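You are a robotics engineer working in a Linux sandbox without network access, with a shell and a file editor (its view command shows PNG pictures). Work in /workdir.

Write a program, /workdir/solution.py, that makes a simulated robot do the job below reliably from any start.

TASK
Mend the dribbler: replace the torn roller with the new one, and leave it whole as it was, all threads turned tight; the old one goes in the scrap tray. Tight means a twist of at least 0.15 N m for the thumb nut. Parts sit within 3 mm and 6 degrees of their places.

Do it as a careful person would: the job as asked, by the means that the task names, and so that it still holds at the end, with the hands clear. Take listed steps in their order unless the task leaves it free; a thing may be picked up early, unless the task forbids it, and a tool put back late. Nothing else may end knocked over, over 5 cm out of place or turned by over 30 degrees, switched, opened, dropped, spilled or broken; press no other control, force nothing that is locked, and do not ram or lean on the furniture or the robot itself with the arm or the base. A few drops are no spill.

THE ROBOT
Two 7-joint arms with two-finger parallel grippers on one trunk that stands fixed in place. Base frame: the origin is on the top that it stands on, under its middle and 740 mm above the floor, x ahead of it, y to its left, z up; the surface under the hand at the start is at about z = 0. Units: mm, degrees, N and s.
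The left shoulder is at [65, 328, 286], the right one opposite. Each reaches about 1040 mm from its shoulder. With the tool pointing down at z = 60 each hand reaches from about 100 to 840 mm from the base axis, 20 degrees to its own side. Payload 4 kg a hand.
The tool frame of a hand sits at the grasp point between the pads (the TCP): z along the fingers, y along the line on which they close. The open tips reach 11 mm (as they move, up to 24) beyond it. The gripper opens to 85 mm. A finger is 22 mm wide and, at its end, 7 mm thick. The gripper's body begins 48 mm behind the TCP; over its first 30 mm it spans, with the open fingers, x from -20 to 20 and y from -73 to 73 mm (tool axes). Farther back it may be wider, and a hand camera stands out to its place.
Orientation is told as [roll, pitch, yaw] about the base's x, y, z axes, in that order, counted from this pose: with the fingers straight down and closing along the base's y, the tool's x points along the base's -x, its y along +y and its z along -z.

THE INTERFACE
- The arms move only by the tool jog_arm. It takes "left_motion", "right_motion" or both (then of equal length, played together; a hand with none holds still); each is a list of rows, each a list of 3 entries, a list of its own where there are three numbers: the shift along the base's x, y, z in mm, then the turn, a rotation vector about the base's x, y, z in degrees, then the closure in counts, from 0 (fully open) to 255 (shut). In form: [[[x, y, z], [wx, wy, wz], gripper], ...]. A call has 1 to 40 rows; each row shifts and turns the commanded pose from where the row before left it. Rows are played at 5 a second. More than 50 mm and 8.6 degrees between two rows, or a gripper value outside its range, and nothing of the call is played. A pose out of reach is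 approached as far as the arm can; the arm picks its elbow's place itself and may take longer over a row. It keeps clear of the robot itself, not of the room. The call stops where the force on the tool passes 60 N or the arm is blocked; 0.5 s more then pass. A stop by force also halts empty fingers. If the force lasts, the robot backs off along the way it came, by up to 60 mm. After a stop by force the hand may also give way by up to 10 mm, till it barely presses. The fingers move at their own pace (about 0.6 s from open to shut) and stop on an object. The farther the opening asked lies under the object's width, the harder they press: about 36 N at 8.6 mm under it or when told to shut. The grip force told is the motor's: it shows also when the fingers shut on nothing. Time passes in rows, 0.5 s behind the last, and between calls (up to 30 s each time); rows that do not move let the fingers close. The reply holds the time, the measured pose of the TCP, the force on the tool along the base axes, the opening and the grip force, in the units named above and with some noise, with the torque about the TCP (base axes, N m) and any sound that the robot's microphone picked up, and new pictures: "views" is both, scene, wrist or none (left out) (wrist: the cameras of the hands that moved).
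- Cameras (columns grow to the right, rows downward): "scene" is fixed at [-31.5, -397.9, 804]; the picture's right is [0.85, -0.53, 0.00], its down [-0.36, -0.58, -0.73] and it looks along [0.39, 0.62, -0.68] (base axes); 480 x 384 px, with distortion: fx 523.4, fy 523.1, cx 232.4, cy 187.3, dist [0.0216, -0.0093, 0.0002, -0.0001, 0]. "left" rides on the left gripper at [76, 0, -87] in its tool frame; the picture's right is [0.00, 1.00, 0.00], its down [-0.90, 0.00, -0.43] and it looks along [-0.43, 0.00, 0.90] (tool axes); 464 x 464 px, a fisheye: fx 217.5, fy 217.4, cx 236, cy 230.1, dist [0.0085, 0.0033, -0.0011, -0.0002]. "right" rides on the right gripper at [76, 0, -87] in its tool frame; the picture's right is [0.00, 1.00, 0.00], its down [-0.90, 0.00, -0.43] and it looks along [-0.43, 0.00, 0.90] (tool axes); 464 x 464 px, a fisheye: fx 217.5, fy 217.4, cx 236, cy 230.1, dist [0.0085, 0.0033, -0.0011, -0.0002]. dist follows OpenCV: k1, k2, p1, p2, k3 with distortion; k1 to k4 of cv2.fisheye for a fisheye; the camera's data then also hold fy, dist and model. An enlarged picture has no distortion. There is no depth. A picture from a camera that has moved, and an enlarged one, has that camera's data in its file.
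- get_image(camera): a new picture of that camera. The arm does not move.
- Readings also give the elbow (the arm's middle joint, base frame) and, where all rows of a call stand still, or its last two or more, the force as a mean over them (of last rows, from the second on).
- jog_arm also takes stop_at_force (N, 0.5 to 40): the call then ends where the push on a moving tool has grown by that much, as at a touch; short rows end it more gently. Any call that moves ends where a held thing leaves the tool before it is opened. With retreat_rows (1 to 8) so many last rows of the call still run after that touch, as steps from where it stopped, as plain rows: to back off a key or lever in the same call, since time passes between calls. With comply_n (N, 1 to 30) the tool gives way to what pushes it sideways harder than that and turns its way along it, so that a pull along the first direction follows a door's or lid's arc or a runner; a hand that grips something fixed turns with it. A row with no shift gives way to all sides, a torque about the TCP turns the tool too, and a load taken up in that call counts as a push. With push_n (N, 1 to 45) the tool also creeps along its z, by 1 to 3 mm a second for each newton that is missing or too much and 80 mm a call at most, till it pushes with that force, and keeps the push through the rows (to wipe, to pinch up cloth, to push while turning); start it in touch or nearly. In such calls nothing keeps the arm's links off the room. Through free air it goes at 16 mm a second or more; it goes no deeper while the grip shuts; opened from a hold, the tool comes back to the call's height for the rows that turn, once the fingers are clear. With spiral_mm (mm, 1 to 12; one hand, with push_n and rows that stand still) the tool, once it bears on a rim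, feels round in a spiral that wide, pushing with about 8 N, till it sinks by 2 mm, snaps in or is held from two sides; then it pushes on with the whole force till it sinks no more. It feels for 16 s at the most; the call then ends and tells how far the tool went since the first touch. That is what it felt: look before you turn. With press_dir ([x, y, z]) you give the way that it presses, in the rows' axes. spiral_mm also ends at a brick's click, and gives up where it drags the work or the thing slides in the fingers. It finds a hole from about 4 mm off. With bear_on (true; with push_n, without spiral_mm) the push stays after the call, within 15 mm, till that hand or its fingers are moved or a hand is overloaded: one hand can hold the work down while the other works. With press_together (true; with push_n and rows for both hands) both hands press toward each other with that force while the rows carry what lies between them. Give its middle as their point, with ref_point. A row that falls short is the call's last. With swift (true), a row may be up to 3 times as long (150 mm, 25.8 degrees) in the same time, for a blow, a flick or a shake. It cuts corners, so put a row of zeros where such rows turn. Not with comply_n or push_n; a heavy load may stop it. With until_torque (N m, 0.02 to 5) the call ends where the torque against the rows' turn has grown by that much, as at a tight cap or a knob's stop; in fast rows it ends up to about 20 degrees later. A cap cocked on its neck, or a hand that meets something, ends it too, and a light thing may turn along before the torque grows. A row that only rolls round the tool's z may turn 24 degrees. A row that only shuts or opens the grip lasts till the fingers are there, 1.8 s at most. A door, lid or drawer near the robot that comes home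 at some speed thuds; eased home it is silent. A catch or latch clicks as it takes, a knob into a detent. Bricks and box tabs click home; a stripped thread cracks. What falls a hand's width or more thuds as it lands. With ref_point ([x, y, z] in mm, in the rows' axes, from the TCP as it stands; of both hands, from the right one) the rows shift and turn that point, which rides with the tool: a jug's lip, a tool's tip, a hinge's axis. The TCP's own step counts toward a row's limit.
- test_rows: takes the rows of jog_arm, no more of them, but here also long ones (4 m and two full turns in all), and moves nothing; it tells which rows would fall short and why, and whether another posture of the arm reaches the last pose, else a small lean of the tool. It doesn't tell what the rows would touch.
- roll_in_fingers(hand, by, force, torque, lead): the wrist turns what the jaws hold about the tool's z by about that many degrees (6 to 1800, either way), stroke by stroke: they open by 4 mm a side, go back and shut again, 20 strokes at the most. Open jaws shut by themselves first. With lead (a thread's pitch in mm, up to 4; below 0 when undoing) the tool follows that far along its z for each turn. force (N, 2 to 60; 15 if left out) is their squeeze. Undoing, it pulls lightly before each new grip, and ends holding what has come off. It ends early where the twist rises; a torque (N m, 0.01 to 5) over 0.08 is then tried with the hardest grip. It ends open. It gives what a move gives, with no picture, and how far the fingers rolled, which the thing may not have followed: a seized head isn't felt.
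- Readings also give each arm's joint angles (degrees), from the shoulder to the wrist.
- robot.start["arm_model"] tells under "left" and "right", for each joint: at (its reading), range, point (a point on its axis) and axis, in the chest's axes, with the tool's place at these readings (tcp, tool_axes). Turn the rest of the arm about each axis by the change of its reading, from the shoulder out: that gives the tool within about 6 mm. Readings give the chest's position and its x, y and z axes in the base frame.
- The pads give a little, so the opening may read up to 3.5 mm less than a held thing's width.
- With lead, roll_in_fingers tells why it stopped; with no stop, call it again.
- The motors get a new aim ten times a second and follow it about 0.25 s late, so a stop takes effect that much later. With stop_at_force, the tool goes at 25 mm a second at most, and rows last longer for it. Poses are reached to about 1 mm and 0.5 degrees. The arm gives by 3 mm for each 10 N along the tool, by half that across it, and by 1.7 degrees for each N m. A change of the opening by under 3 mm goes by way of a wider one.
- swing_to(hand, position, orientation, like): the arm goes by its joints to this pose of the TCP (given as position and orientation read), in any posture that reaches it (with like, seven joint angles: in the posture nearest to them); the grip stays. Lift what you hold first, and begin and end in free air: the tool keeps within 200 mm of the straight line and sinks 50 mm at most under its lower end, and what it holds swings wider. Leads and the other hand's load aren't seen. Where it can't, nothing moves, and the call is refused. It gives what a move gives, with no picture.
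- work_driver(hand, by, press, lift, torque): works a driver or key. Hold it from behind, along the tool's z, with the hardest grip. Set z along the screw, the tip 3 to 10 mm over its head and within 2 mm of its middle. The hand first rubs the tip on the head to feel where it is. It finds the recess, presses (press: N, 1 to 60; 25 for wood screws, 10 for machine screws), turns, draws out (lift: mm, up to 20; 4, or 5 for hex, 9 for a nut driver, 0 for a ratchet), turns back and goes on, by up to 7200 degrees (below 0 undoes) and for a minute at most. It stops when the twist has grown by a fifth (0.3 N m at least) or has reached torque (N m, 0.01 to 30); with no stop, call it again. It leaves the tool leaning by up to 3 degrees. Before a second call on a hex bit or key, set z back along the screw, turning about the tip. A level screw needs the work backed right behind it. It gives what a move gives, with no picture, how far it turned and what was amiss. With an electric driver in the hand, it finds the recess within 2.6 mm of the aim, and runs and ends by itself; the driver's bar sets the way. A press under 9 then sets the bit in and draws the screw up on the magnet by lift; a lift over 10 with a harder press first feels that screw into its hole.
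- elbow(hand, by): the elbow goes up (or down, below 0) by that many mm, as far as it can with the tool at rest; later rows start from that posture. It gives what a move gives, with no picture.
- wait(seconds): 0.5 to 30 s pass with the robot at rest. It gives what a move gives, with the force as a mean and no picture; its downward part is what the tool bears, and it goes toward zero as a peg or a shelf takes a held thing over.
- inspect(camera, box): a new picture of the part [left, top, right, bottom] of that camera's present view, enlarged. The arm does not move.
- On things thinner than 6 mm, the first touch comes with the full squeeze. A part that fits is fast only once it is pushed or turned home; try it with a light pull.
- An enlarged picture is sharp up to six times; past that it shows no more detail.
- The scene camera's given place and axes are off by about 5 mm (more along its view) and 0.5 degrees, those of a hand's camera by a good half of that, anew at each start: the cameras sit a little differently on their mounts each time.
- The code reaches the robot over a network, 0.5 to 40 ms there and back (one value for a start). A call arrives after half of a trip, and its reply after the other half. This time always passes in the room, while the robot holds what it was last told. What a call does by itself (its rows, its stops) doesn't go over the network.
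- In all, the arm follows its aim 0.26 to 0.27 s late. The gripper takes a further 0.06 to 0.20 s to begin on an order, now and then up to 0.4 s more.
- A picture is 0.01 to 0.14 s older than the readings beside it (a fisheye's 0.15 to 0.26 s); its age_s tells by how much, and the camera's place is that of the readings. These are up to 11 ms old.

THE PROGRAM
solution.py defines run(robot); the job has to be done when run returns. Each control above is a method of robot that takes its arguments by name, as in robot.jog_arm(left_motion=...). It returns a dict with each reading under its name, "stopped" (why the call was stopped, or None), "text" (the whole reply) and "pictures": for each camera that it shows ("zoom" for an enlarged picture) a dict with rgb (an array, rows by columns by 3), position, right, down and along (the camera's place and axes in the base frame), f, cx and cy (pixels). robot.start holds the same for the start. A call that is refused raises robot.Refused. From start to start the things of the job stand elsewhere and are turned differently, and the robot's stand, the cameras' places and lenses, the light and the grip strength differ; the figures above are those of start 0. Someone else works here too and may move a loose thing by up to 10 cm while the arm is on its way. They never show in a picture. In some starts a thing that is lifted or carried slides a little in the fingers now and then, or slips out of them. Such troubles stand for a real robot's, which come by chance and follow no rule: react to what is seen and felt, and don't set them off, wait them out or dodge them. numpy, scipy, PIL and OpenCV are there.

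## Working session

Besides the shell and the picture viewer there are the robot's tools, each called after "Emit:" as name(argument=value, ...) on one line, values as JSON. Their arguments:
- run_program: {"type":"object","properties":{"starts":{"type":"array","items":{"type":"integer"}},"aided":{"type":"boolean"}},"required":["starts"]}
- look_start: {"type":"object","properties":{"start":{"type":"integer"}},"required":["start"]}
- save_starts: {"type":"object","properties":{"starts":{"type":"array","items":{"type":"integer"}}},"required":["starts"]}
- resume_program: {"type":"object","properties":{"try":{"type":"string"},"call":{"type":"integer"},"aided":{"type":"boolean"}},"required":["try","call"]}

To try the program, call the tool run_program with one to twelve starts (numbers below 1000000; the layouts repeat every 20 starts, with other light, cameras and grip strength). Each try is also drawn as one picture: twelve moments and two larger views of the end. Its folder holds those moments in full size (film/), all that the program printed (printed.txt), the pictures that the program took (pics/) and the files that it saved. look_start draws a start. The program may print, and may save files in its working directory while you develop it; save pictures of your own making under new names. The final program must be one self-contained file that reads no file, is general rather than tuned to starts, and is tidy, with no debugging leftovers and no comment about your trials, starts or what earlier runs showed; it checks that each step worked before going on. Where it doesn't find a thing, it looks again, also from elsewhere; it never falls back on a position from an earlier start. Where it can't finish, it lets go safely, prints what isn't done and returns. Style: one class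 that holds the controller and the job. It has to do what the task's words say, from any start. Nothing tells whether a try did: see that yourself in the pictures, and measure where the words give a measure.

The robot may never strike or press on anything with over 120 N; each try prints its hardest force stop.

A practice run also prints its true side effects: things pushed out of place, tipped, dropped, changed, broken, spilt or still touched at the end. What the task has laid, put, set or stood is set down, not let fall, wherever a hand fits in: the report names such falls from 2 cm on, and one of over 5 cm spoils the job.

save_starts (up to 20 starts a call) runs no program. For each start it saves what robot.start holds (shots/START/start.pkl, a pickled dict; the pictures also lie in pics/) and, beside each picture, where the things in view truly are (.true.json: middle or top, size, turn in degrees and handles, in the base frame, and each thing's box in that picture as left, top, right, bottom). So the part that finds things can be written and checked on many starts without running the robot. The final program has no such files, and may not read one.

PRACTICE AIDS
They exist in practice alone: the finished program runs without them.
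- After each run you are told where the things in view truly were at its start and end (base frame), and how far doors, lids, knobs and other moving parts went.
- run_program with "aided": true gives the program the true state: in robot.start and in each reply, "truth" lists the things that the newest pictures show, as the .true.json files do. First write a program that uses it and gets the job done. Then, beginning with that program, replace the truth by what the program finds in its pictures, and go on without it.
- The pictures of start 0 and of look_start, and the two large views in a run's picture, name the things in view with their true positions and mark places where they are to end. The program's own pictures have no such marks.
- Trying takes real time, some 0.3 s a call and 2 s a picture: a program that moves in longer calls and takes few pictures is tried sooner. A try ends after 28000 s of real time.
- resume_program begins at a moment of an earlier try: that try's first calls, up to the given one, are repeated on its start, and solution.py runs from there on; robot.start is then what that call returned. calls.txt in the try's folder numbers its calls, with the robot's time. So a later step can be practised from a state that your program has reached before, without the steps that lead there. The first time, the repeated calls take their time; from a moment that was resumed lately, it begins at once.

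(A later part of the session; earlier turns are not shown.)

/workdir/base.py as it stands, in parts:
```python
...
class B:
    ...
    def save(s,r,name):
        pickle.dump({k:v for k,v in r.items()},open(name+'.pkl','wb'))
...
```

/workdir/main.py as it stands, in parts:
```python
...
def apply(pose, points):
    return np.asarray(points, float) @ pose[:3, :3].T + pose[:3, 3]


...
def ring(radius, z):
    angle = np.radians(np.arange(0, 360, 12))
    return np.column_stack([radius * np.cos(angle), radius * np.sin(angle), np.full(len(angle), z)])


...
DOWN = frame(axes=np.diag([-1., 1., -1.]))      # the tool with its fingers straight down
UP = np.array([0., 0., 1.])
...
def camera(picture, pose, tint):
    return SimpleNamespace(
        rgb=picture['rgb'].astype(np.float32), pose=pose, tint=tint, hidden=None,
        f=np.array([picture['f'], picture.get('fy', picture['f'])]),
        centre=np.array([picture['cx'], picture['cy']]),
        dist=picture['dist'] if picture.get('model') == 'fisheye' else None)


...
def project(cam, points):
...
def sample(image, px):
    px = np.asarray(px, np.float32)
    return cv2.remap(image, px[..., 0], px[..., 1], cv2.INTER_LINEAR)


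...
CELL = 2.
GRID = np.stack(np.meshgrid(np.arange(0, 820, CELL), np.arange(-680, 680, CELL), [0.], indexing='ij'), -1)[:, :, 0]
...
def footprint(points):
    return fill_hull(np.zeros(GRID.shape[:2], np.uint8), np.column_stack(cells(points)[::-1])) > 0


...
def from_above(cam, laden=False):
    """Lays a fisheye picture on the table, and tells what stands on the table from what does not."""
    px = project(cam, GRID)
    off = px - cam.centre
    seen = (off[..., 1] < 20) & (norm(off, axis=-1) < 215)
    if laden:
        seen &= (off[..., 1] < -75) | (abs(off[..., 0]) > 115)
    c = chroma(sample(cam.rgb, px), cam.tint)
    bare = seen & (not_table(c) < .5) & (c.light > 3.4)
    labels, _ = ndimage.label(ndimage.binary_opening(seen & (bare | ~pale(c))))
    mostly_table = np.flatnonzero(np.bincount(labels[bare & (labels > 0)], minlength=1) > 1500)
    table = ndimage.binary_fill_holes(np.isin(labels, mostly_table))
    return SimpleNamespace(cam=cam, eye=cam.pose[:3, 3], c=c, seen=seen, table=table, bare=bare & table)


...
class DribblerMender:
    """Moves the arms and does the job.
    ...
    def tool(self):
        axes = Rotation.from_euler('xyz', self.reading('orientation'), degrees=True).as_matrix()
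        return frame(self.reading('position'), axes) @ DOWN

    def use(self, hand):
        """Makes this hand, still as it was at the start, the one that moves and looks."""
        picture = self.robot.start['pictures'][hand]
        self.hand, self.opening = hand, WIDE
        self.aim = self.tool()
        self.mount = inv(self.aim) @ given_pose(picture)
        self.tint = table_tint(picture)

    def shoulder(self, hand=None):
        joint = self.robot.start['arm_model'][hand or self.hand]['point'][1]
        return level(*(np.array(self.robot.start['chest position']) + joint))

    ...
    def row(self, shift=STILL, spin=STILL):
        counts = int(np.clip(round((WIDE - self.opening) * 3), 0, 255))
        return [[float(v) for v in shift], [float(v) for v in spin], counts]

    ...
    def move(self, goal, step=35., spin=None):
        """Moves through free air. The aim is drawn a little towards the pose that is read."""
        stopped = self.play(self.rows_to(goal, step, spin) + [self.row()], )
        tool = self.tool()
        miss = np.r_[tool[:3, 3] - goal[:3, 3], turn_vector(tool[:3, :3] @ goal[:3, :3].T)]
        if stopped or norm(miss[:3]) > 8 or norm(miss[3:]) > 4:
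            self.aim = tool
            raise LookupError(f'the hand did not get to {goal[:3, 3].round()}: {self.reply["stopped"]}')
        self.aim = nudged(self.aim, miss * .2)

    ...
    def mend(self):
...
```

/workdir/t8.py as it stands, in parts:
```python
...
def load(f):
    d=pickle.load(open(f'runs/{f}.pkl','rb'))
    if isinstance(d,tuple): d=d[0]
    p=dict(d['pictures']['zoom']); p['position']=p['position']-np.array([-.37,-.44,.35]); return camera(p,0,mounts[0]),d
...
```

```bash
        self.lay(level(z=(lying @ inv(self.held))[2, 3]) @ tool, lambda c: 1 - not_table(c))

    def persist(self, step, *arguments):
        """Does a step, and begins it anew if a part turns out not to be where it should."""
        for _ in range(7):
            try:
                return step(*arguments)
            except LookupError as trouble:
                print(f'Trying again: {trouble}.')
        raise RuntimeError('the step failed every time')

    # ------------------------------------------------------------ getting ready

    def get_ready(self):
        views = []
        for hand in ('left', 'right'):
            self.use(hand)
            views.append(from_above(camera(self.robot.start['pictures'][hand], self.aim @ self.mount, self.tint)))
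        sightings = [pose for pose in map(spot_dribbler, views) if pose is not None]
        self.dribbler = sightings[-1] if sightings else self.seek_dribbler()
        worker, idle = ('right', 'left') if gap(self.dribbler, self.shoulder('right')) < 620 else ('left', 'right')
        self.use(idle)
        self.stand_aside(views[0].bare | views[1].bare)
        self.use(worker)
        self.persist(self.calibrate)

    def seek_dribbler(self):
        raise RuntimeError('the dribbler is not to be seen')

    def stand_aside(self, bare):
        """Takes the idle hand high and away from the work, but keeps it well over the table."""
        inside = ndimage.distance_transform_edt(footprint(GRID[bare])) * CELL
        reach = norm(GRID[..., :2] - self.shoulder()[:2, 3], axis=-1)
        away = norm(GRID[..., :2] - self.dribbler[:2, 3], axis=-1)
        score = np.minimum(inside, 160) * 2 + np.minimum(away, 360) - reach / 10
        score[(reach < 215) | (reach > 450) | (GRID[..., 0] < 230)] = -np.inf
        place = GRID[np.unravel_index(score.argmax(), score.shape)] + 400 * UP
        self.move(level(z=400 - self.aim[2, 3]) @ self.aim)
        self.move(self.easy_pose(place), 25)

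    def calibrate(self):
        """Finds the dribbler's exact pose and the camera's on the hand from views all round."""
        self.dribbler = self.search(spot_dribbler, 'dribbler')
        cams = []
        for yaw, x, y, z in ((0, 40, -50, 175), (0, 30, 45, 125), (-90, 30, -45, 150),
                             (180, 30, 45, 130), (180, 40, -50, 175), (90, 30, 45, 150)):
            self.travel(self.dribbler @ level(yaw=yaw) @ level(x, y, z) @ DOWN)
            cams.append(self.look_close(apply(self.dribbler, np.vstack([PLATE, *STUDS]))))

        def scene(x):
            pose, slip = self.dribbler @ level(x[0], x[1], 0, x[2]), nudged(np.eye(4), x[3:])
            moved = [SimpleNamespace(**{**vars(cam), 'pose': cam.pose @ slip}) for cam in cams]
            return [(cam, *item) for cam in moved
                    for item in ((pose, PLATE_OUTLINE), (pose @ BRIDGE_SEAT, BRIDGE_OUTLINE))]

        x, quality = fit(scene, [8, 8, 5, 3, 3, 3, .5, .5, .5])
        if quality < .5:
            raise LookupError('the dribbler does not look as it should')
        self.dribbler = self.dribbler @ level(x[0], x[1], 0, x[2])
        self.mount = self.mount @ nudged(np.eye(4), x[3:])

    # ------------------------------------------------------------ the thumb nuts

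    def regrip(self, seat, rise, wrist):
        """Lets go of a nut on its stud, rolls the wrist to this angle and takes the nut again."""
        self.load, self.opening = None, 31
        over = level(*seat[:2, 3], seat[2, 3] + rise + NUT.hold, heading(self.aim @ DOWN)) @ DOWN
        rows = [self.row()] * 3 + self.rows_to(level(z=7) @ over) + self.rolling(wrist - self.wrist())
        if self.play(rows + [self.row(-7 * UP)], ):
            raise RuntimeError('the fingers met something at a thumb nut')
        self.set_fingers(SHUT)
        if not -5 < self.reading('gripper_width') - NUT.width < 2.5:
            self.set_fingers(31)
            raise LookupError('the thumb nut is not on its stud')

    def comes_off(self):
        """Pulls lightly at the nut in the fingers, and tells whether it follows."""
        before = self.tool()[2, 3]
        self.play([self.row(5 * UP)] + [self.row()] * 3)
        pull = -self.reading('mean force')[2]
        return self.tool()[2, 3] - before > 3 and pull < 3

    def unscrew(self, seat):
        self.travel(self.easy_pose(seat[:3, 3] + 65 * UP), 31)
        if self.feel_to(level(*seat[:2, 3], seat[2, 3] + NUT.hold, heading(self.aim @ DOWN)) @ DOWN, 5, 4):
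            self.move(level(z=30) @ self.aim)
            raise LookupError('something is in the way of the fingers at a thumb nut')
        for stroke in range(16):
            rise = min(stroke * PITCH * WRIST_SWING / 180, THREAD_RISE)
            self.regrip(seat, rise, -WRIST_SWING)
            self.play(self.rolling(2 * WRIST_SWING) + [self.row(.6 * UP)])
            if self.comes_off():
                self.load, self.held = NUT, DOWN @ level(z=-NUT.hold)
                return
            self.play([self.row(-5 * UP)])
        raise RuntimeError('a thumb nut does not come off')

    def put_nut_on(self, seat):
        """Drops a nut over the stud, down to where the thread begins."""
        self.hold(NUT)
        start = level(z=THREAD_RISE) @ seat
        self.travel(self.easy_pose(start[:3, 3] + (NUT.hold + 25) * UP))
        self.measure_load()
        offset = self.aim[:3, :3] @ self.held[:3, 3]
        goal = frame(start[:3, 3] - offset, self.aim[:3, :3])
        self.move(level(z=13) @ goal, 15)
        self.feel_to(level(z=-4) @ goal)
        if self.aim[2, 3] > goal[2, 3] + 4.5:
            self.play([self.row()] * 5, push_n=8, spiral_mm=4)
        if not -3.5 < self.aim[2, 3] - goal[2, 3] < 4.5:
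            self.move(level(z=25) @ goal, 10)
            self.park()
            raise LookupError('the thumb nut did not go over the stud')

    def twist(self):
        return self.reading('moment')[2]

    def bears_twist(self, seat):
        """Turns the nut on in small steps, and tells whether it stands firm against the full twist."""
        self.regrip(seat, 0, 60)
        twists = [0.]
        for _ in range(26):
            self.play(self.rolling(-3) + [self.row()])
            twists.append(self.twist())
            if np.mean(twists[-2:]) > TIGHT:
                return True
        return np.convolve(twists, np.ones(3) / 3).max() > .19

    def screw_on(self, seat):
        self.put_nut_on(seat)
        strokes = 0                             # those made since the thread took the nut
        for _ in range(16):
            rise = max(THREAD_RISE - strokes * PITCH * WRIST_SWING / 180, 0)
            self.regrip(seat, rise, WRIST_SWING)
            press = self.row(-(.7 if strokes else 2) * UP)
            if self.play([press] + self.rolling(-2 * WRIST_SWING), until_torque=.15) and self.bears_twist(seat):
                break
            if strokes or not self.comes_off():
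                strokes += 1
            if strokes <= 1 and self.aim[2, 3] > seat[2, 3] + rise + NUT.hold + 1:
                self.play([self.row(-4 * UP)])
        else:
            raise RuntimeError('a thumb nut does not get tight')
        self.set_fingers(31)
        self.move(level(z=45) @ self.aim, 15)

    # ------------------------------------------------------------ the bridge and the rollers

    def hold(self, item):
        if self.load is not item:
            self.fetch(item)

    def clear_away(self, item):
        self.hold(item)
        self.park()

    def lift_out(self, item, seat):
        """Takes a part where it sits in the dribbler."""
        pose = self.dribbler @ seat
        grasp = min((pose @ level(z=item.hold, yaw=yaw) @ DOWN for yaw in (0, 180)), key=self.strain)
        self.travel(level(z=45) @ grasp, item.opening)
        self.take(item, pose, grasp)

    def draw_up(self, height):
        if self.feel_to(level(z=height) @ self.aim, 4, 15):
            raise RuntimeError(f'the {self.load.name} is stuck')

    def remove_nut(self, seat):
        self.survey((40, -50, 0))
        self.persist(self.unscrew, self.dribbler @ seat)
        self.draw_up(15)
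        self.persist(self.clear_away, NUT)

    def remove_bridge(self):
        self.survey((40, -50, 0))
        self.persist(self.lift_out, BRIDGE, BRIDGE_SEAT)
        self.draw_up(30)
        self.persist(self.clear_away, BRIDGE)

    def find_tray(self):
        self.tray = self.search(
            lambda view: next(iter(patches(view, red(view.c) > .5, 25, (140, 190), (82, 128))), None), 'scrap tray')

    def lay_in_tray(self):
        self.hold(TORN_ROLLER)
        if self.view is None:
            self.find_tray()
        lying = [level(*self.tray[:2, 3], 13, heading(self.tray) + yaw) for yaw in (0, 180)]
        self.lay(min((pose @ inv(self.held) for pose in lying), key=self.strain), red)

    def scrap_torn_roller(self):
        self.persist(self.find_tray)
        self.persist(self.lift_out, TORN_ROLLER, ROLLER_SEAT)
        self.draw_up(20)
        self.persist(self.lay_in_tray)

    def bring_over(self, seat, height):
        """Carries the load to this height over its seat, and gives the tool pose that seats it."""
        self.travel(level(z=height + 15) @ seat @ inv(self.held))
        self.measure_load()
        goal = seat @ inv(self.held)
        if norm(turn_vector((level(yaw=-heading(goal @ DOWN)) @ goal @ DOWN)[:3, :3])) > 8:
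            self.park()
            raise LookupError('the part has turned in the fingers')
        self.move(level(z=height) @ goal, 15)
        return goal

    def check_seated(self, item, seat):
        self.set_fingers(item.opening)
        self.move(level(z=55) @ self.aim, 15)
        pose = self.measure(item, seat)
        error = None if pose is None else inv(seat) @ pose
        if error is None or norm(error[:3, 3]) > 2.8 or norm(turn_vector(error[:3, :3])) > 3:
            raise LookupError(f'the {item.name} does not sit right')

    def seat_new_roller(self):
        self.hold(NEW_ROLLER)
        if abs(self.held[0, 3]) > 10:
            self.park()
            self.fetch(NEW_ROLLER)
        seat = self.dribbler @ ROLLER_SEAT
        goal = self.bring_over(seat, 15)
        self.feel_to(level(z=-2.5) @ goal)
        for swing in (1.5, 3):
            if self.aim[2, 3] < goal[2, 3] + 3:
                break
            along = seat[:3, 0] * swing / 8
            self.play([self.row()] * 3 + [self.row(along)] * 8 + [self.row(-along)] * 16 + [self.row(along)] * 8, push_n=3)
            self.feel_to(level(z=-2.5) @ goal)
        if self.aim[2, 3] > goal[2, 3] + 3:
            self.move(level(z=25) @ goal, 10)
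            self.park()
            raise LookupError('the new roller did not go into its seat')
        self.check_seated(NEW_ROLLER, seat)

    def seat_bridge(self):
        self.hold(BRIDGE)
        seat = self.dribbler @ BRIDGE_SEAT
        goal = self.bring_over(seat, 28)
        self.feel_to(level(z=-3) @ goal, 2, 4)
        if self.aim[2, 3] > goal[2, 3] + 3:
            self.play([self.row()] * 5, push_n=8, spiral_mm=4)
        if self.aim[2, 3] > goal[2, 3] + 3:
            self.move(level(z=35) @ goal, 10)
            self.park()
            raise LookupError('the bridge did not go over the studs')
        self.check_seated(BRIDGE, seat)

    # ------------------------------------------------------------ the job

    def let_go(self):
        """Lays down what the hand still holds, and takes the hand clear."""
        try:
            if self.load:
                self.persist(self.clear_away, self.load)
            self.set_fingers(max(self.opening, 31))
            self.move(level(z=max(250 - self.aim[2, 3], 0)) @ self.aim)
        except (LookupError, RuntimeError, self.robot.Refused) as trouble:
            print(f'The hand could not be taken clear: {trouble}.')

    def mend(self):
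        steps = [
            ('find the dribbler', self.get_ready),
            ('take the first nut off', lambda: self.remove_nut(NUT_SEATS[0])),
            ('take the second nut off', lambda: self.remove_nut(NUT_SEATS[1])),
            ('take the bridge off', self.remove_bridge),
            ('put the torn roller in the scrap tray', self.scrap_torn_roller),
            ('seat the new roller', lambda: self.persist(self.seat_new_roller)),
            ('put the bridge back', lambda: self.persist(self.seat_bridge)),
            ('screw the first nut tight', lambda: self.persist(self.screw_on, self.dribbler @ NUT_SEATS[0])),
            ('screw the second nut tight', lambda: self.persist(self.screw_on, self.dribbler @ NUT_SEATS[1])),
        ]
        for done, (_, step) in enumerate(steps):
            try:
                step()
            except (LookupError, RuntimeError, self.robot.Refused) as trouble:
                print(f'Stopped: {trouble}. Not done: {"; ".join(name for name, _ in steps[done:])}.')
                break
        else:
            print('The dribbler is mended.')
        self.let_go()


def run(robot):
    DribblerMender(robot).mend()
E
cat > t9.py <<'E'
from main import *
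import pickle,json,time
from PIL import Image
np.set_printoptions(precision=1,suppress=True,linewidth=170)
class R: Refused=KeyError
ims=[]
for s in range(20):
    R.start=pickle.load(open(f'shots/{s}/start.pkl','rb')); m=DribblerMender(R); views=[]; out=[]
    t0=time.time()
    for h in ('left','right'):
        m.use(h); v=from_above(camera(R.start['pictures'][h],m.aim@m.mount,m.tint)); views.append(v)
        d=spot_dribbler(v); out.append(None if d is None else np.r_[d[:2,3],heading(d)])
        if d is not None: m.dribbler=d
    m.use('left'); got=[]
    m.move=lambda g,*a: got.append(np.r_[g[:3,3],heading(g@DOWN)])
    m.stand_aside(views[0].bare|views[1].bare)
    print(s,*out,got[-1],round(time.time()-t0,1))
for s in (0,2,3,6,10,12,17,19):
    st,L=pickle.load(open(f'runs/008_start{s}/data.pkl','rb')); R.start=st; m=DribblerMender(R); m.use('right')
    m.reply=L[0][2]; m.aim=m.tool()
    v=from_above(camera(L[0][1]['pictures']['right'],m.aim@m.mount,m.tint)); m.dribbler=spot_dribbler(v)
    m.travel=lambda *a:None; m.look=lambda:v.cam; m.survey((0,0,0))
    p=m.spot_part(v,NEW_ROLLER,m.aim); tr=patches(v, red(v.c) > .5, 25, (140, 190), (82, 128))
    T={t['name']:t for t in L[0][1]['truth']}
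    f=lambda p:None if p is None else np.r_[p[:3,3],heading(p)]
    print(s,'drib',f(m.dribbler),'roller',f(p),T['new roller']['centre'],T['new roller']['yaw'],'tray',[f(t) for t in tr],'leaf',f(m.leaflet.pose),np.array(m.leaflet.span), 'nuts',f(m.spot_part(v,NUT,m.aim)),f(m.spot_part(v,TORN_ROLLER,m.aim)))
    if s in(10,19): p[2,3]=17
    mg=m.margins(NEW_ROLLER,p); t0=time.time()
    try:
        g,o=m.plan_grasp(NEW_ROLLER,p,mg); print('    grasp',(inv(p)@g)[:3,3],turn_vector((inv(p)@g@DOWN)[:3,:3]),o,round(time.time()-t0,2))
    except LookupError as e: print(e)
    h=m.heights(); rgb=sample(v.cam.rgb,project(v.cam,GRID)).astype(np.uint8); rgb[~v.table]//=2
    hm=cv2.applyColorMap(np.clip(h*2.5,0,255).astype(np.uint8),cv2.COLORMAP_JET)[...,::-1]
    ims.append(np.vstack([rgb[50:330,130:600],hm[50:330,130:600]]))
Image.fromarray(np.vstack([np.hstack(ims[:4]),np.hstack(ims[4:])])).save('pics/m.png')
E
python3 t9.py
```

```text
0 [360.5 100.5  -0. ] [351.3  96.5  -0. ] [236.  458.  400.   34.3] 0.6
1 [356.8  95.5  -1.2] [359.1  97.6  -1. ] [368.  458.  400.   13.5] 0.6
2 [ 329.8 -102.3   45. ] [ 326.8 -104.7   45.8] [380.  18. 400.   0.] 0.6
3 [360.3  95.9  -0. ] [352.9  99.7   1. ] [320.  460.  400.   38.7] 0.6
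4 [360.7 102.4  -0. ] [359.2 102.8   0.9] [332.  462.  400.   43.1] 0.8
5 [355.7  97.1  -0. ] [355.3 101.4   1. ] [252.  448.  400.   64.9] 0.7
6 [359.7  96.8  -0. ] [359.5 100.3   1. ] [244.  446.  400.   33.1] 0.8
7 [365. 100.  -0.] [361.6  94.9  -0. ] [330. 454. 400.  55.] 0.6
8 [355.8  98.4  -0. ] [358.9  96.   -0. ] [274.  446.  400.   30.5] 0.5
9 [359.8 100.5  -0. ] [364.   94.2  -0. ] [294.  448.  400.   45.8] 0.5
10 [359.7 104.2  -0. ] [356.3 100.4  -0. ] [286.  454.  400.   45.6] 0.5
11 [361.8 101.9  -1.2] [359.4  98.5  -0. ] [316.  456.  400.   34.4] 0.5
12 [ 362.4 -134.2   46.1] [ 355.7 -141.2   45. ] [290.  212.  400.    7.6] 0.5
13 [358.3 100.3  -0. ] [356.1 101.3  -0. ] [310.  460.  400.   60.5] 1.0
14 [358.7  99.1  -0. ] [360.2  94.4  -0. ] [300.  450.  400.   45.7] 0.7
15 [358.7  99.9  -0. ] [359.6  98.5   1. ] [252.  442.  400.   30.5] 0.7
16 [357.3  99.8  -1.9] [363.1  96.7   1. ] [338.  456.  400.   24.7] 0.6
17 [309.6  48.6  -0. ] [308.7  49.1   1. ] [302.  410.  400.   37.9] 0.5
18 [355.  98.  -0.] [358.6 103.6   0.9] [254.  448.  400.   32.1] 0.6
19 [356.2  99.9  -1.1] [362.1  98.   -0. ] [322.  456.  400.   39.3] 0.5
0 drib [352.8  98.4   0.   -0. ] roller [466.8  83.9  10.   39.5] [471.0, 82.0, 9.0] 40.0 tray [array([ 436.5, -133.6,   25. ,   90. ])] leaf [505.2  95.7   0.   -1. ] [-11.7 430.4] nuts None None
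    grasp [ 0.  0. 17.] [  0.   0. 180.] 32 0.3
2 drib [ 321.8 -100.2    0.    45. ] roller [377.8   9.   10.  153.4] [382.0, 10.0, 9.0] 153.0 tray [] leaf [428.7 -13.6   0.   39. ] [-90.5 353.8] nuts None None
    grasp [ 7.   2.4 16.8] [-8.  0. -0.] 26 0.34
3 drib [352.2 100.    0.   -0. ] roller [417.5  95.3  10.   77.5] [425.0, 90.0, 9.0] -101.0 tray [array([ 434.7, -134.5,   25. ,   90. ])] leaf [493.6 117.3   0.    7. ] [-159.2  286.2] nuts None None
    grasp [23.  -2.7 19.3] [  0.  -12.6 179.6] 26 0.5
6 drib [358.   99.5   0.   -0. ] roller [429.4  26.2  10.    5.4] [426.0, 25.0, 15.0] 8.0 tray [array([ 442.2, -132.6,   25. ,   90. ])] leaf [524.6 117.    0.    6. ] [ 17.2 344.4] nuts None None
    grasp [ 7.  0. 17.] [ 0.  0. -0.] 32 0.33
10 drib [356.5 100.    0.   -0. ] roller [318.2  89.4  10.   84.8] [320.0, 86.0, 18.0] 84.0 tray [array([ 439.5, -134.6,   25. ,   90. ])] leaf [443.9 104.5   0.    3. ] [-50.9 395.8] nuts None None
    grasp [ 7.   2.7 19.3] [ -0.   12.6 179.6] 26 0.37
12 drib [ 355.  -139.4    0.    45. ] roller [ 485.2 -126.2   10.   164.1] [493.0, -121.0, 9.0] 166.0 tray [] leaf [467.9 -22.5   0.   46. ] [-82.  318.8] nuts None None
    grasp [ 0. -0. 17.] [0. 0. 0.] 32 0.27
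17 drib [307.6  49.5   0.    1.1] roller [394.2 155.9  10.   80. ] [395.0, 148.0, 9.0] -101.0 tray [array([ 392.1, -182.7,   25. ,   90. ])] leaf [440.   44.9   0.   -2. ] [-134.8  307.5] nuts None None
    grasp [ 0.  0. 17.] [  0.   0. 180.] 32 0.74
19 drib [361.5  99.5   0.   -0. ] roller [336.  179.3  10.  163.3] [335.0, 178.0, 18.0] 162.0 tray [array([ 446.9, -134.4,   25. ,   90. ])] leaf [481.7 122.9   0.   11. ] [-81.4 360.5] nuts None None
    grasp [15.  0. 17.] [0. 0. 0.] 32 0.88
```

View /workdir/pics/m.png

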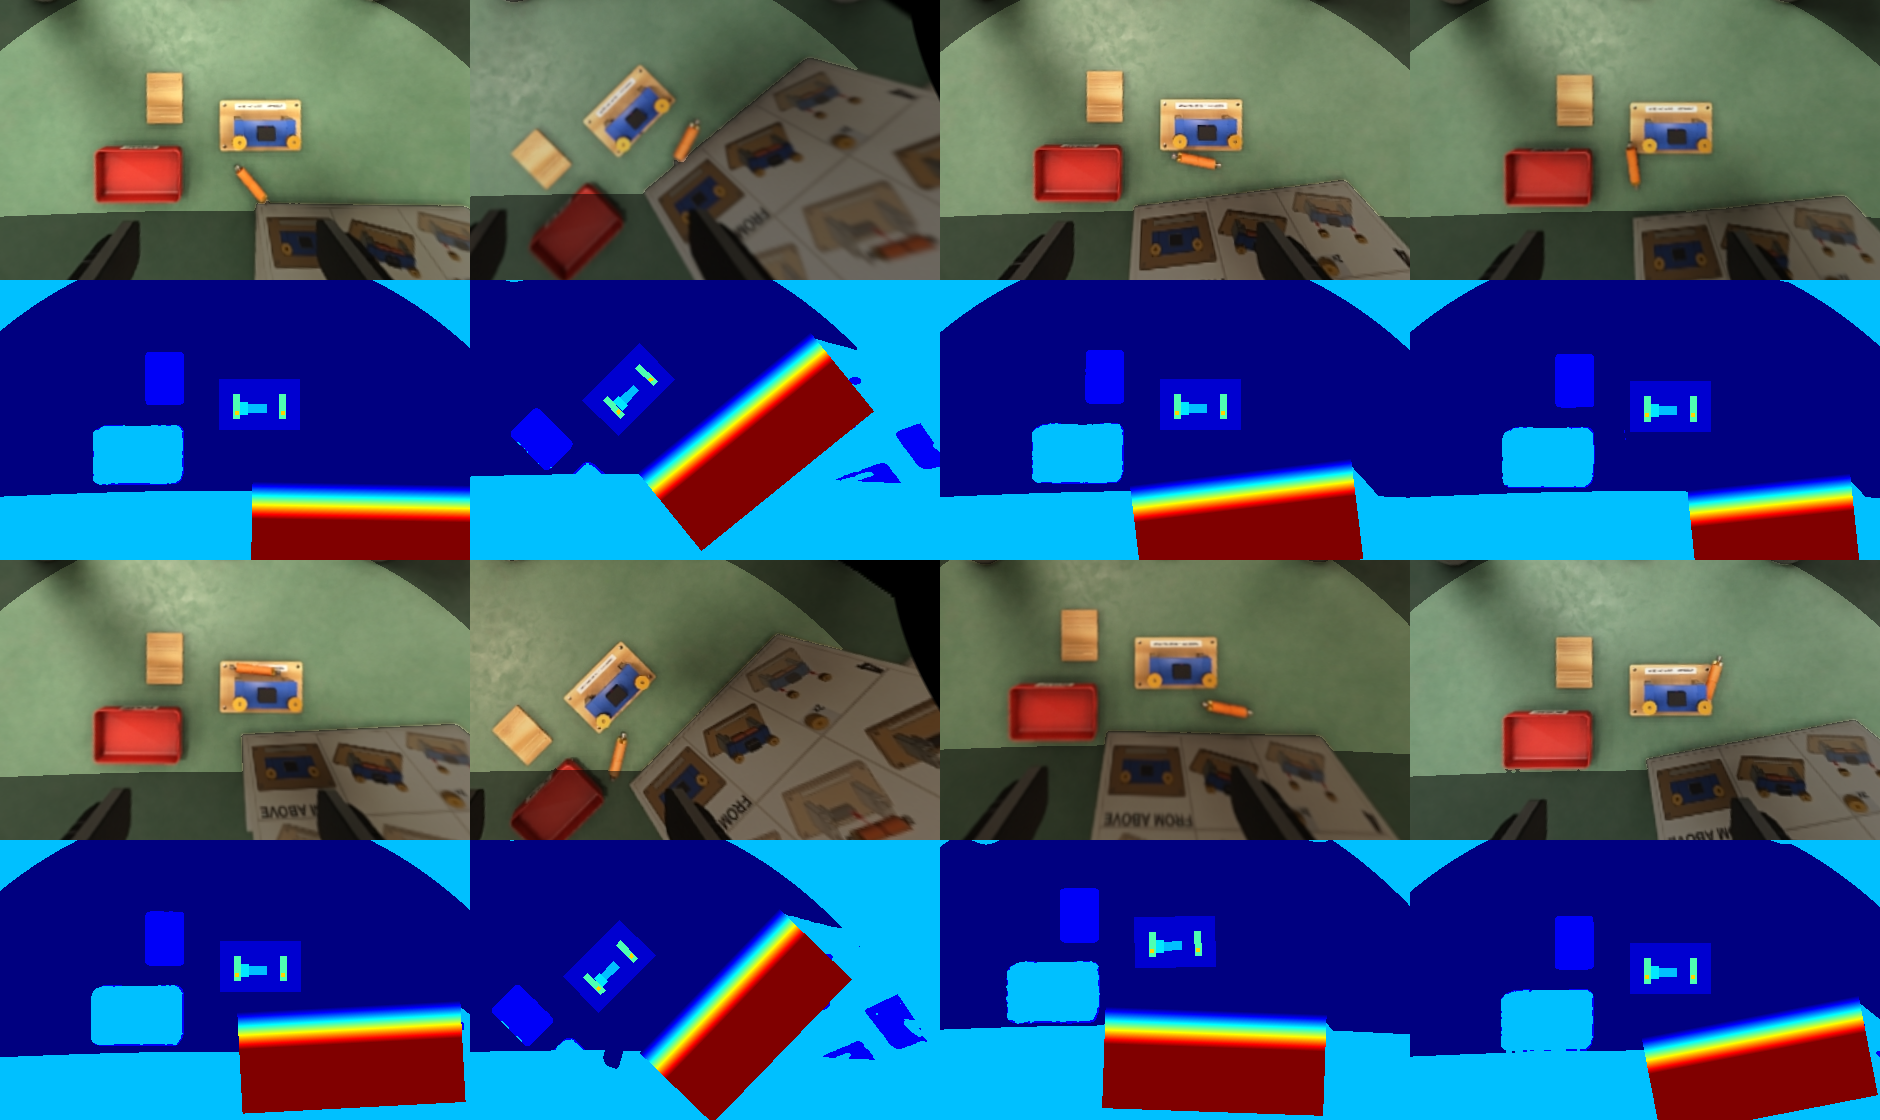

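```bash
cd /workdir; cat > t10.py <<'E'
from main import *
import pickle,json,time
from PIL import Image
class R: Refused=KeyError
ims=[]
for s in (2,12,0):
    R.start=pickle.load(open(f'shots/{s}/start.pkl','rb')); m=DribblerMender(R); row=[]
    print(s,R.start['left_elbow'],R.start['left_joint angles'],R.start['right_elbow'],R.start['right_joint angles'])
    for h in ('left','right'):
        m.use(h); v=from_above(camera(R.start['pictures'][h],m.aim@m.mount,m.tint))
        rgb=sample(v.cam.rgb,project(v.cam,GRID)).astype(np.uint8); rgb[~v.table]//=2; row.append(rgb)
    sc=np.zeros((410,480,3),np.uint8); sc[:384]=R.start['pictures']['scene']['rgb']; row.append(sc)
    ims.append(np.hstack(row))
Image.fromarray(np.vstack(ims)).save('pics/m2.png')
E
python3 t10.py
```

```text
2 [299.3, 241.0, 622.3] [21.5, 37.3, -19.4, 57.6, 11.6, 86.8, 142.2] [201.3, -249.9, 673.7] [32.7, 21.6, 67.0, 86.0, -19.9, 85.4, -145.5]
12 [229.6, 239.1, 659.6] [29.9, 28.0, -14.7, 58.3, 6.8, 94.5, 137.5] [126.7, -281.7, 700.0] [43.8, 10.3, 73.1, 91.0, -9.8, 86.0, -150.2]
0 [171.8, 530.2, 638.4] [116.4, -33.9, 66.0, 98.8, 30.8, 95.6, 128.7] [125.1, -310.3, 701.4] [20.4, 9.6, -19.2, 88.7, 3.2, 82.3, 140.1]
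```

View /workdir/pics/m2.png

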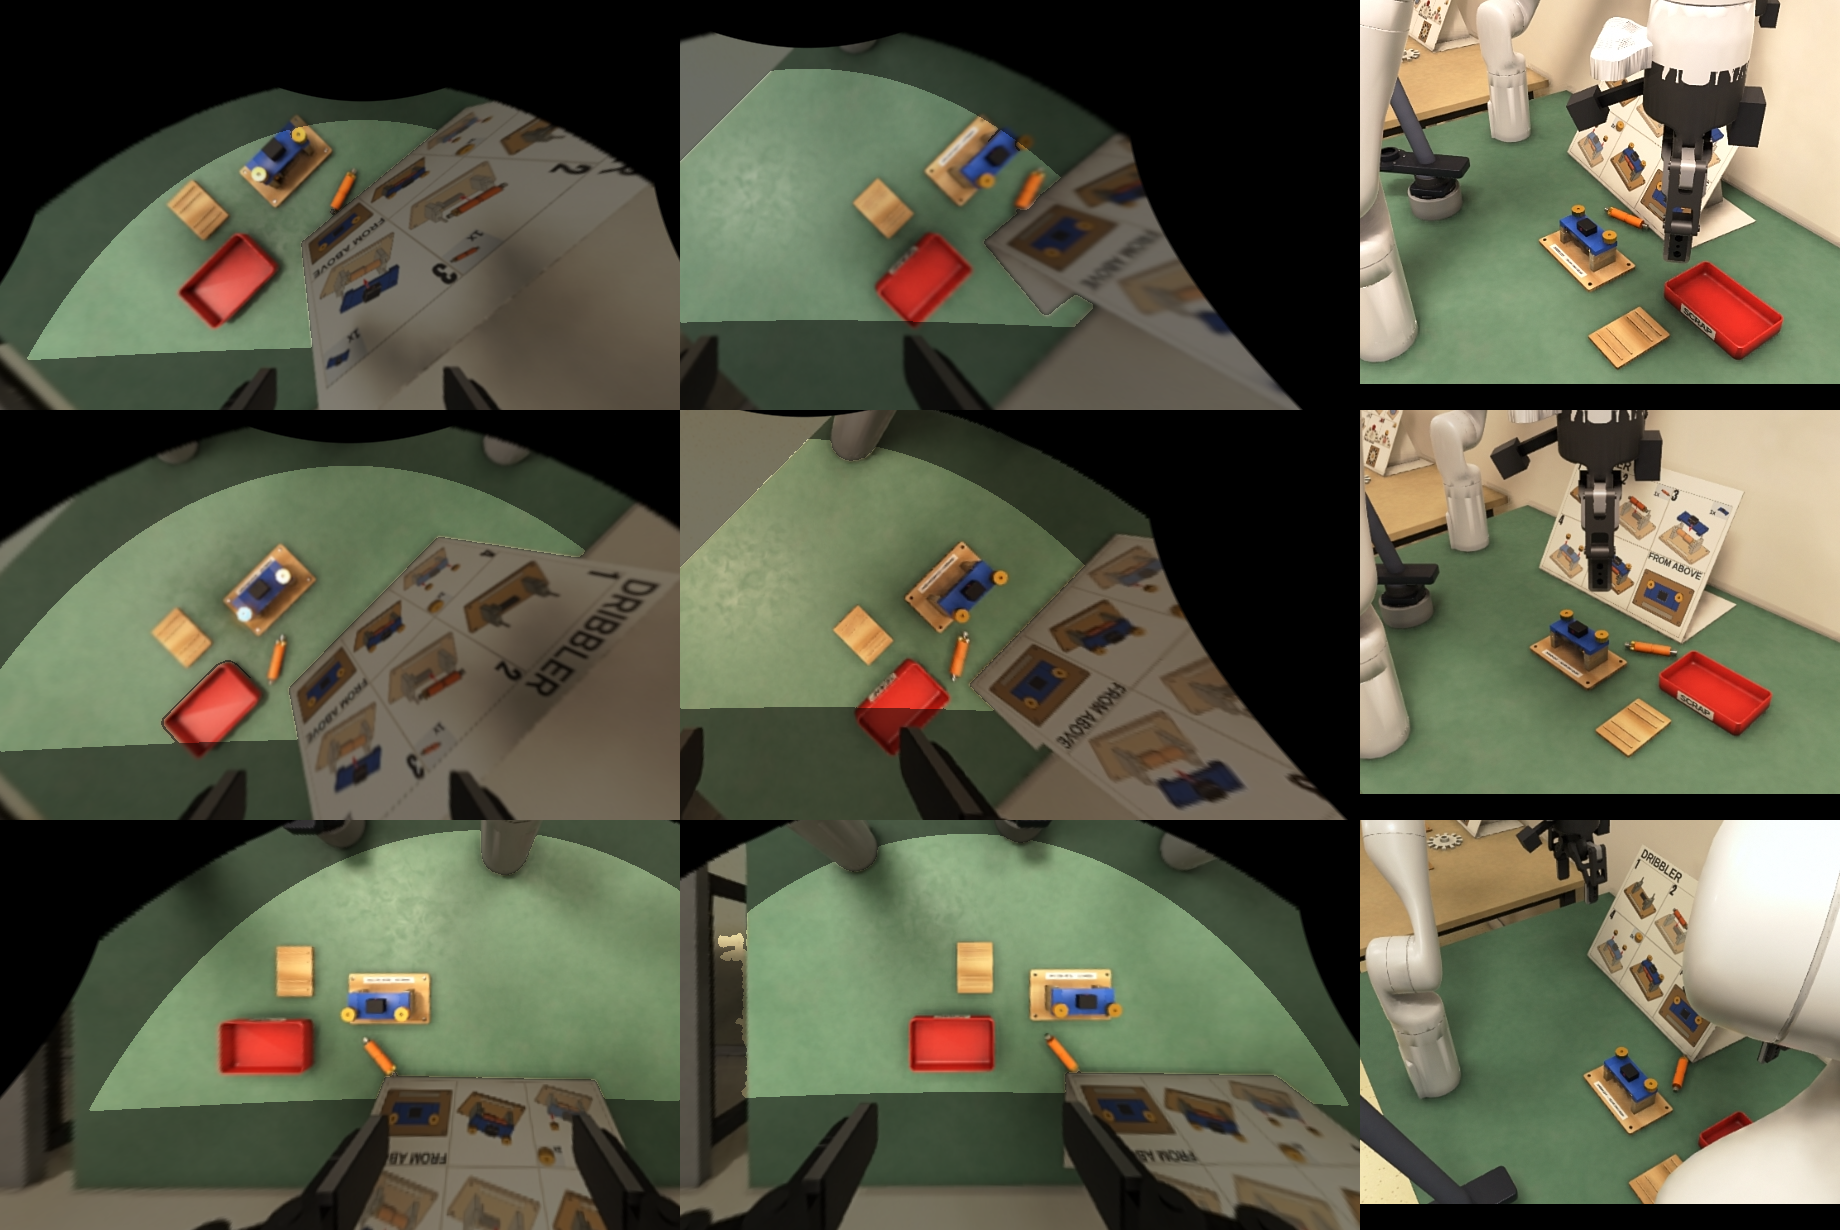

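```bash
cd /workdir; python3 - <<'E'
s=open('main.py').read()
s=s.replace("seen = (off[..., 1] < 20) & (norm(off, axis=-1) < 215)","seen = (off[..., 1] < 20) & (norm(off, axis=-1) < 238) & (abs(off) < 224).all(-1)")
s=s.replace("inside = ndimage.distance_transform_edt(footprint(GRID[bare])) * CELL","over_table = footprint(np.vstack([GRID[bare], apply(self.shoulder(), ring(130, 0))]))\n        inside = ndimage.distance_transform_edt(over_table) * CELL")
s=s.replace("[self.row()], )","[self.row()])").replace("[self.row(-7 * UP)], )","[self.row(-7 * UP)])")
open('main.py','w').write(s)
E
cat > dev.py <<'E'


# ======================= DEV HARNESS =======================
import pickle, time, traceback
np.set_printoptions(precision=2, suppress=True, linewidth=200)
_LOG = open('log.txt', 'w')
_S = SimpleNamespace(n=0, truth=[], m=None, depth=0, pics=[], clock=0)
def log(*a):
    _print(' ' * _S.depth, *a, file=_LOG); _LOG.flush()
_print = print
def print(*a):
    _print(f'[{_S.n} t={_S.clock:.0f}]', *a); log('!!', *a)
def P(p):
    if isinstance(p, np.ndarray) and p.shape == (4, 4):
        q = p @ DOWN if p[2, 2] < 0 else p
        return f'{p[:3, 3]} {Rotation.from_matrix(q[:3, :3]).as_euler("xyz", degrees=True)}'
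    if hasattr(p, 'name'): return p.name
    if isinstance(p, tuple): return ' '.join(map(P, p))
    if isinstance(p, (SimpleNamespace, list)) or callable(p): return '.'
    return str(p)
class Proxy:
    def __init__(s, r): s.r = r; s.start = r.start; s.Refused = r.Refused
    def __getattr__(s, name):
        def f(**k):
            r = getattr(s.r, name)(**k); _S.n += 1; m = _S.m; h = m.hand
            if r.get('truth'): _S.truth = r['truth']
            if h + '_position' in r:
                _S.clock = r['clock']
                rows = k.get(h + '_motion', [])
                o = {a: b for a, b in k.items() if 'motion' not in a}
                log(f'#{_S.n} {r["clock"]:.0f} {len(rows)}r', o or '', r[h + '_position'], r[h + '_orientation'], 'F', r.get(h + '_mean force', r[h + '_contact_force']), 'M', r[h + '_moment'], 'w', r[h + '_gripper_width'], 'j7', r[h + '_joint angles'][6], (r['stopped'] or '')[:110])
                extra = [l for l in r['text'].split('\n') if l and not l.startswith(('left_', 'right_', 'chest', 'clock')) and 'truth' not in l[:10]]
                extra = [l for l in extra if any(w in l.lower() for w in ('sound', 'thud', 'click', 'crack', 'hear', 'spiral', 'sank', 'short'))]
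                if extra: log('   >>', ' | '.join(extra)[:300])
            else:
                log(f'#{_S.n}', name, k)
            return r
        return f
def truth(*names):
    for t in _S.truth:
        if any(n in t['name'] for n in names): log('   TRUTH', t['name'], t.get('centre'), t.get('yaw'), t.get('tilt'))
def _wrap(name, after=None):
    f = getattr(DribblerMender, name)
    def g(self, *a, **k):
        log('>', name, *map(P, a)); _S.depth += 1
        try:
            r = f(self, *a, **k)
            if r is not None and name not in ('survey',): log('=', P(r))
            if after: after(self, r, *a)
            return r
        finally: _S.depth -= 1
    setattr(DribblerMender, name, g)
def _keep(name):
    f = getattr(DribblerMender, name)
    def g(self, *a):
        cam = f(self, *a)
        _S.pics.append((_S.n, {k: v for k, v in vars(cam).items() if k != 'rgb'} | {'hidden': None if cam.hidden is None else np.packbits(cam.hidden)},
                        dict(tool=self.tool(), held=self.held, load=self.load and self.load.name, dribbler=self.dribbler, truth=_S.truth, mount=self.mount)))
        pickle.dump(_S.pics, open('pics.pkl', 'wb'))
        return cam
    setattr(DribblerMender, name, g)
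_keep('look'); _keep('look_close')
_fit = fit
def fit(scene, spread, reaches=(24, 12, 6, 3)):
    x, q = _fit(scene, spread, reaches); log('   fit', x, round(q, 2)); return x, q
for _n in ('stand_aside', 'survey', 'plan_grasp', 'take', 'fetch', 'lay', 'park', 'unscrew', 'put_nut_on', 'bears_twist', 'screw_on', 'lift_out', 'bring_over', 'check_seated', 'seat_new_roller', 'seat_bridge', 'spot_part', 'let_go'):
    if hasattr(DribblerMender, _n): _wrap(_n)
_wrap('calibrate', lambda m, r: (log('dribbler', P(m.dribbler), 'mount', m.mount[:3, 3]), truth('bridge')))
_wrap('measure', lambda m, r, item, *a: truth(item.name))
_wrap('measure_load', lambda m, r: (log('held', P(m.held), 'world', P(m.tool() @ m.held)), truth(m.load.name)))
_wrap('find_tray', lambda m, r: (log('tray', P(m.tray)), truth('tray')))
def run(robot):
    m = _S.m = DribblerMender(Proxy(robot))
    if 'TWEAK' in globals(): TWEAK(m)
    try:
        m.mend()
    except Exception:
        print(traceback.format_exc())
    print('end')
E
cat > build.sh <<'E'
#!/bin/sh
cat main.py dev.py $1 > solution.py
E
chmod +x build.sh; ./build.sh; python3 t9.py 2>&1 | head -20 | awk 'NR==1||NR==3||NR==13||NR==18'
```

```text
0 [360.5 100.5  -0. ] [351.3  96.5  -0. ] [236.  458.  400.   34.3] 0.7
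2 [ 328.9 -101.5   45. ] [ 324.  -102.    45.8] [230. 196. 400.   0.] 0.5
12 [ 362.4 -134.2   46.1] [ 355.7 -141.2   45. ] [232.  202.  400.    0.1] 0.4
17 [309.6  48.6  -0. ] [308.7  49.1   1. ] [244.  442.  400.   50.7] 0.5
```

Emit:
run_program(starts=[0,2,3,10], aided=true)

```text
start 0: the program ran to its end; ended at 656 s after 297 calls; force stops 0; side effects: none; picture: runs/011_start0/film.png
truly, at the start (base frame, mm): new roller middle [471.0, 82.0, 9.0], turned 40.0 degrees; bearing bridge middle [360.0, 100.0, 58.0], turned -90.0 degrees; thumb nut middle [372.0, 146.0, 62.0], turned -90.0 degrees; thumb nut middle [372.0, 54.0, 62.0], turned -90.0 degrees; torn roller middle [349.0, 100.0, 40.0], turned -90.0 degrees; scrap top [445.0, -135.0, 4.0], turned -90.0 degrees; roller rest middle [300.0, -90.0, 6.0], turned -90.0 degrees; scrap tray middle [445.0, -135.0, 15.0], turned -90.0 degrees; leaflet middle [612.0, 301.0, 133.0], turned -91.0 degrees
truly, at the end (base frame, mm): new roller middle [349.0, 101.0, 40.0], turned -90.0 degrees; bearing bridge middle [360.0, 101.0, 58.0], turned -90.0 degrees; thumb nut middle [372.0, 54.0, 62.0], turned 111.0 degrees; thumb nut middle [372.0, 146.0, 62.0], turned 96.0 degrees; torn roller middle [447.0, -136.0, 13.0], turned -90.0 degrees; scrap top [445.0, -135.0, 4.0], turned -90.0 degrees; leaflet middle [612.0, 301.0, 133.0], turned -91.0 degrees; roller rest middle [300.0, -90.0, 6.0], turned -90.0 degrees; scrap tray middle [445.0, -135.0, 15.0], turned -90.0 degrees
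[155 t=345] Trying again: something is in the way of the fingers at the new roller.
[158 t=348] Trying again: there is no room for the fingers round the new roller.
[204 t=424] Trying again: the thumb nut does not lie as it should in the fingers.
[295 t=654] The dribbler is mended.
[297 t=656] end

start 2: the program ran to its end; ended at 300 s after 141 calls; force stops 0; side effects: dr bridge is still touched; picture: runs/011_start2/film.png
truly, at the start (base frame, mm): new roller middle [382.0, 10.0, 9.0], turned 153.0 degrees; bearing bridge middle [325.0, -99.0, 58.0], turned -45.0 degrees; thumb nut middle [301.0, -58.0, 62.0], turned -45.0 degrees; thumb nut middle [366.0, -123.0, 62.0], turned -45.0 degrees; torn roller middle [318.0, -107.0, 40.0], turned -45.0 degrees; scrap top [552.0, -205.0, 4.0], turned -45.0 degrees; leaflet middle [424.0, 151.0, 133.0], turned -51.0 degrees; roller rest middle [417.0, -276.0, 6.0], turned -45.0 degrees; scrap tray middle [552.0, -205.0, 15.0], turned -45.0 degrees
truly, at the end (base frame, mm): new roller middle [382.0, 10.0, 9.0], turned 153.0 degrees; bearing bridge middle [235.0, 75.0, 94.0], turned -45.0 degrees; thumb nut middle [236.0, 8.0, 7.0], turned -166.0 degrees; thumb nut middle [277.0, -212.0, 7.0], turned -169.0 degrees; torn roller middle [318.0, -107.0, 40.0], turned -45.0 degrees; scrap top [552.0, -205.0, 4.0], turned -45.0 degrees; leaflet middle [424.0, 151.0, 133.0], turned -51.0 degrees; roller rest middle [417.0, -276.0, 6.0], turned -45.0 degrees; scrap tray middle [552.0, -205.0, 15.0], turned -45.0 degrees
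[128 t=287] Trying again: the hand did not get to [214. 114. 116.]: None.
[129 t=288] Trying again: the hand did not get to [214. 114.  95.]: None.
[130 t=289] Trying again: the hand did not get to [214. 114.  95.]: None.
[131 t=290] Trying again: the hand did not get to [214. 114.  95.]: None.
[132 t=291] Trying again: the hand did not get to [214. 114.  95.]: None.
[133 t=292] Trying again: the hand did not get to [214. 114.  95.]: None.
[134 t=293] Trying again: the hand did not get to [214. 114.  95.]: None.
[134 t=293] Stopped: the step failed every time. Not done: take the bridge off; put the torn roller in the scrap tray; seat the new roller; put the bridge back; screw the first nut tight; screw the second nut tight.
[135 t=294] Trying again: the hand did not get to [214. 114.  95.]: None.
[136 t=295] Trying again: the hand did not get to [214. 114.  95.]: None.
[137 t=296] Trying again: the hand did not get to [214. 114.  95.]: None.
[138 t=297] Trying again: the hand did not get to [214. 114.  95.]: None.
[139 t=298] Trying again: the hand did not get to [214. 114.  95.]: None.
[140 t=299] Trying again: the hand did not get to [214. 114.  95.]: None.
[141 t=300] Trying again: the hand did not get to [214. 114.  95.]: None.
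[141 t=300] The hand could not be taken clear: the step failed every time.
[141 t=300] end

start 3: the program ran to its end; ended at 401 s after 197 calls; force stops 0; side effects: none; picture: runs/011_start3/film.png
truly, at the start (base frame, mm): new roller middle [425.0, 90.0, 9.0], turned -101.0 degrees; bearing bridge middle [360.0, 100.0, 58.0], turned -90.0 degrees; thumb nut middle [372.0, 146.0, 62.0], turned -90.0 degrees; thumb nut middle [372.0, 54.0, 62.0], turned -90.0 degrees; torn roller middle [349.0, 100.0, 40.0], turned -90.0 degrees; scrap top [445.0, -135.0, 4.0], turned -90.0 degrees; leaflet middle [586.0, 190.0, 133.0], turned -83.0 degrees; scrap tray middle [445.0, -135.0, 15.0], turned -90.0 degrees; roller rest middle [300.0, -90.0, 6.0], turned -90.0 degrees
truly, at the end (base frame, mm): new roller middle [349.0, 101.0, 40.0], turned -90.0 degrees; bearing bridge middle [216.0, 100.0, 13.0], turned -90.0 degrees; thumb nut middle [374.0, 238.0, 7.0], turned 138.0 degrees; thumb nut middle [458.0, 1.0, 7.0], turned 127.0 degrees; torn roller middle [445.0, -134.0, 13.0], turned -90.0 degrees; scrap top [445.0, -135.0, 4.0], turned -90.0 degrees; leaflet middle [586.0, 190.0, 133.0], turned -83.0 degrees; roller rest middle [300.0, -90.0, 6.0], turned -90.0 degrees; scrap tray middle [445.0, -135.0, 15.0], turned -90.0 degrees
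[166 t=358] Trying again: there is no room for the fingers round the new roller.
[184 t=389] Trying again: the new roller does not sit right.
[187 t=393] Trying again: there is no room for the fingers round the new roller.
[189 t=394] Trying again: there is no room for the fingers round the new roller.
[191 t=396] Trying again: there is no room for the fingers round the new roller.
[193 t=397] Trying again: there is no room for the fingers round the new roller.
[195 t=398] Trying again: there is no room for the fingers round the new roller.
[195 t=398] Stopped: the step failed every time. Not done: seat the new roller; put the bridge back; screw the first nut tight; screw the second nut tight.
[197 t=401] end

start 10: the program ran to its end; ended at 393 s after 187 calls; force stops 0; side effects: dr nut on the floor; picture: runs/011_start10/film.png
truly, at the start (base frame, mm): new roller middle [320.0, 86.0, 18.0], turned 84.0 degrees; bearing bridge middle [360.0, 100.0, 58.0], turned -90.0 degrees; thumb nut middle [372.0, 146.0, 62.0], turned -90.0 degrees; thumb nut middle [372.0, 54.0, 62.0], turned -90.0 degrees; torn roller middle [349.0, 100.0, 40.0], turned -90.0 degrees; scrap top [445.0, -135.0, 4.0], turned -90.0 degrees; leaflet middle [534.0, 278.0, 133.0], turned -87.0 degrees; roller rest middle [300.0, -90.0, 6.0], turned -90.0 degrees; scrap tray middle [445.0, -135.0, 15.0], turned -90.0 degrees
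truly, at the end (base frame, mm): new roller middle [320.0, 86.0, 18.0], turned 84.0 degrees; bearing bridge middle [213.0, 100.0, 13.0], turned -90.0 degrees; thumb nut middle [283.0, 1038.0, -728.0], turned -87.0 degrees; thumb nut middle [462.0, 3.0, 7.0], turned 132.0 degrees; torn roller middle [443.0, -134.0, 13.0], turned -90.0 degrees; scrap top [445.0, -135.0, 4.0], turned -90.0 degrees; leaflet middle [544.0, 279.0, 133.0], turned -84.0 degrees; roller rest middle [300.0, -90.0, 6.0], turned -90.0 degrees; scrap tray middle [445.0, -135.0, 15.0], turned -90.0 degrees
[65 t=155] Trying again: the thumb nut slipped out of the fingers.
[127 t=301] Trying again: the thumb nut slipped out of the fingers.
[173 t=382] Trying again: there is no room for the fingers round the new roller.
[175 t=383] Trying again: there is no room for the fingers round the new roller.
[177 t=385] Trying again: there is no room for the fingers round the new roller.
[179 t=386] Trying again: there is no room for the fingers round the new roller.
[181 t=388] Trying again: there is no room for the fingers round the new roller.
[183 t=389] Trying again: there is no room for the fingers round the new roller.
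[185 t=391] Trying again: there is no room for the fingers round the new roller.
[185 t=391] Stopped: the step failed every time. Not done: seat the new roller; put the bridge back; screw the first nut tight; screw the second nut tight.
[187 t=393] end
```

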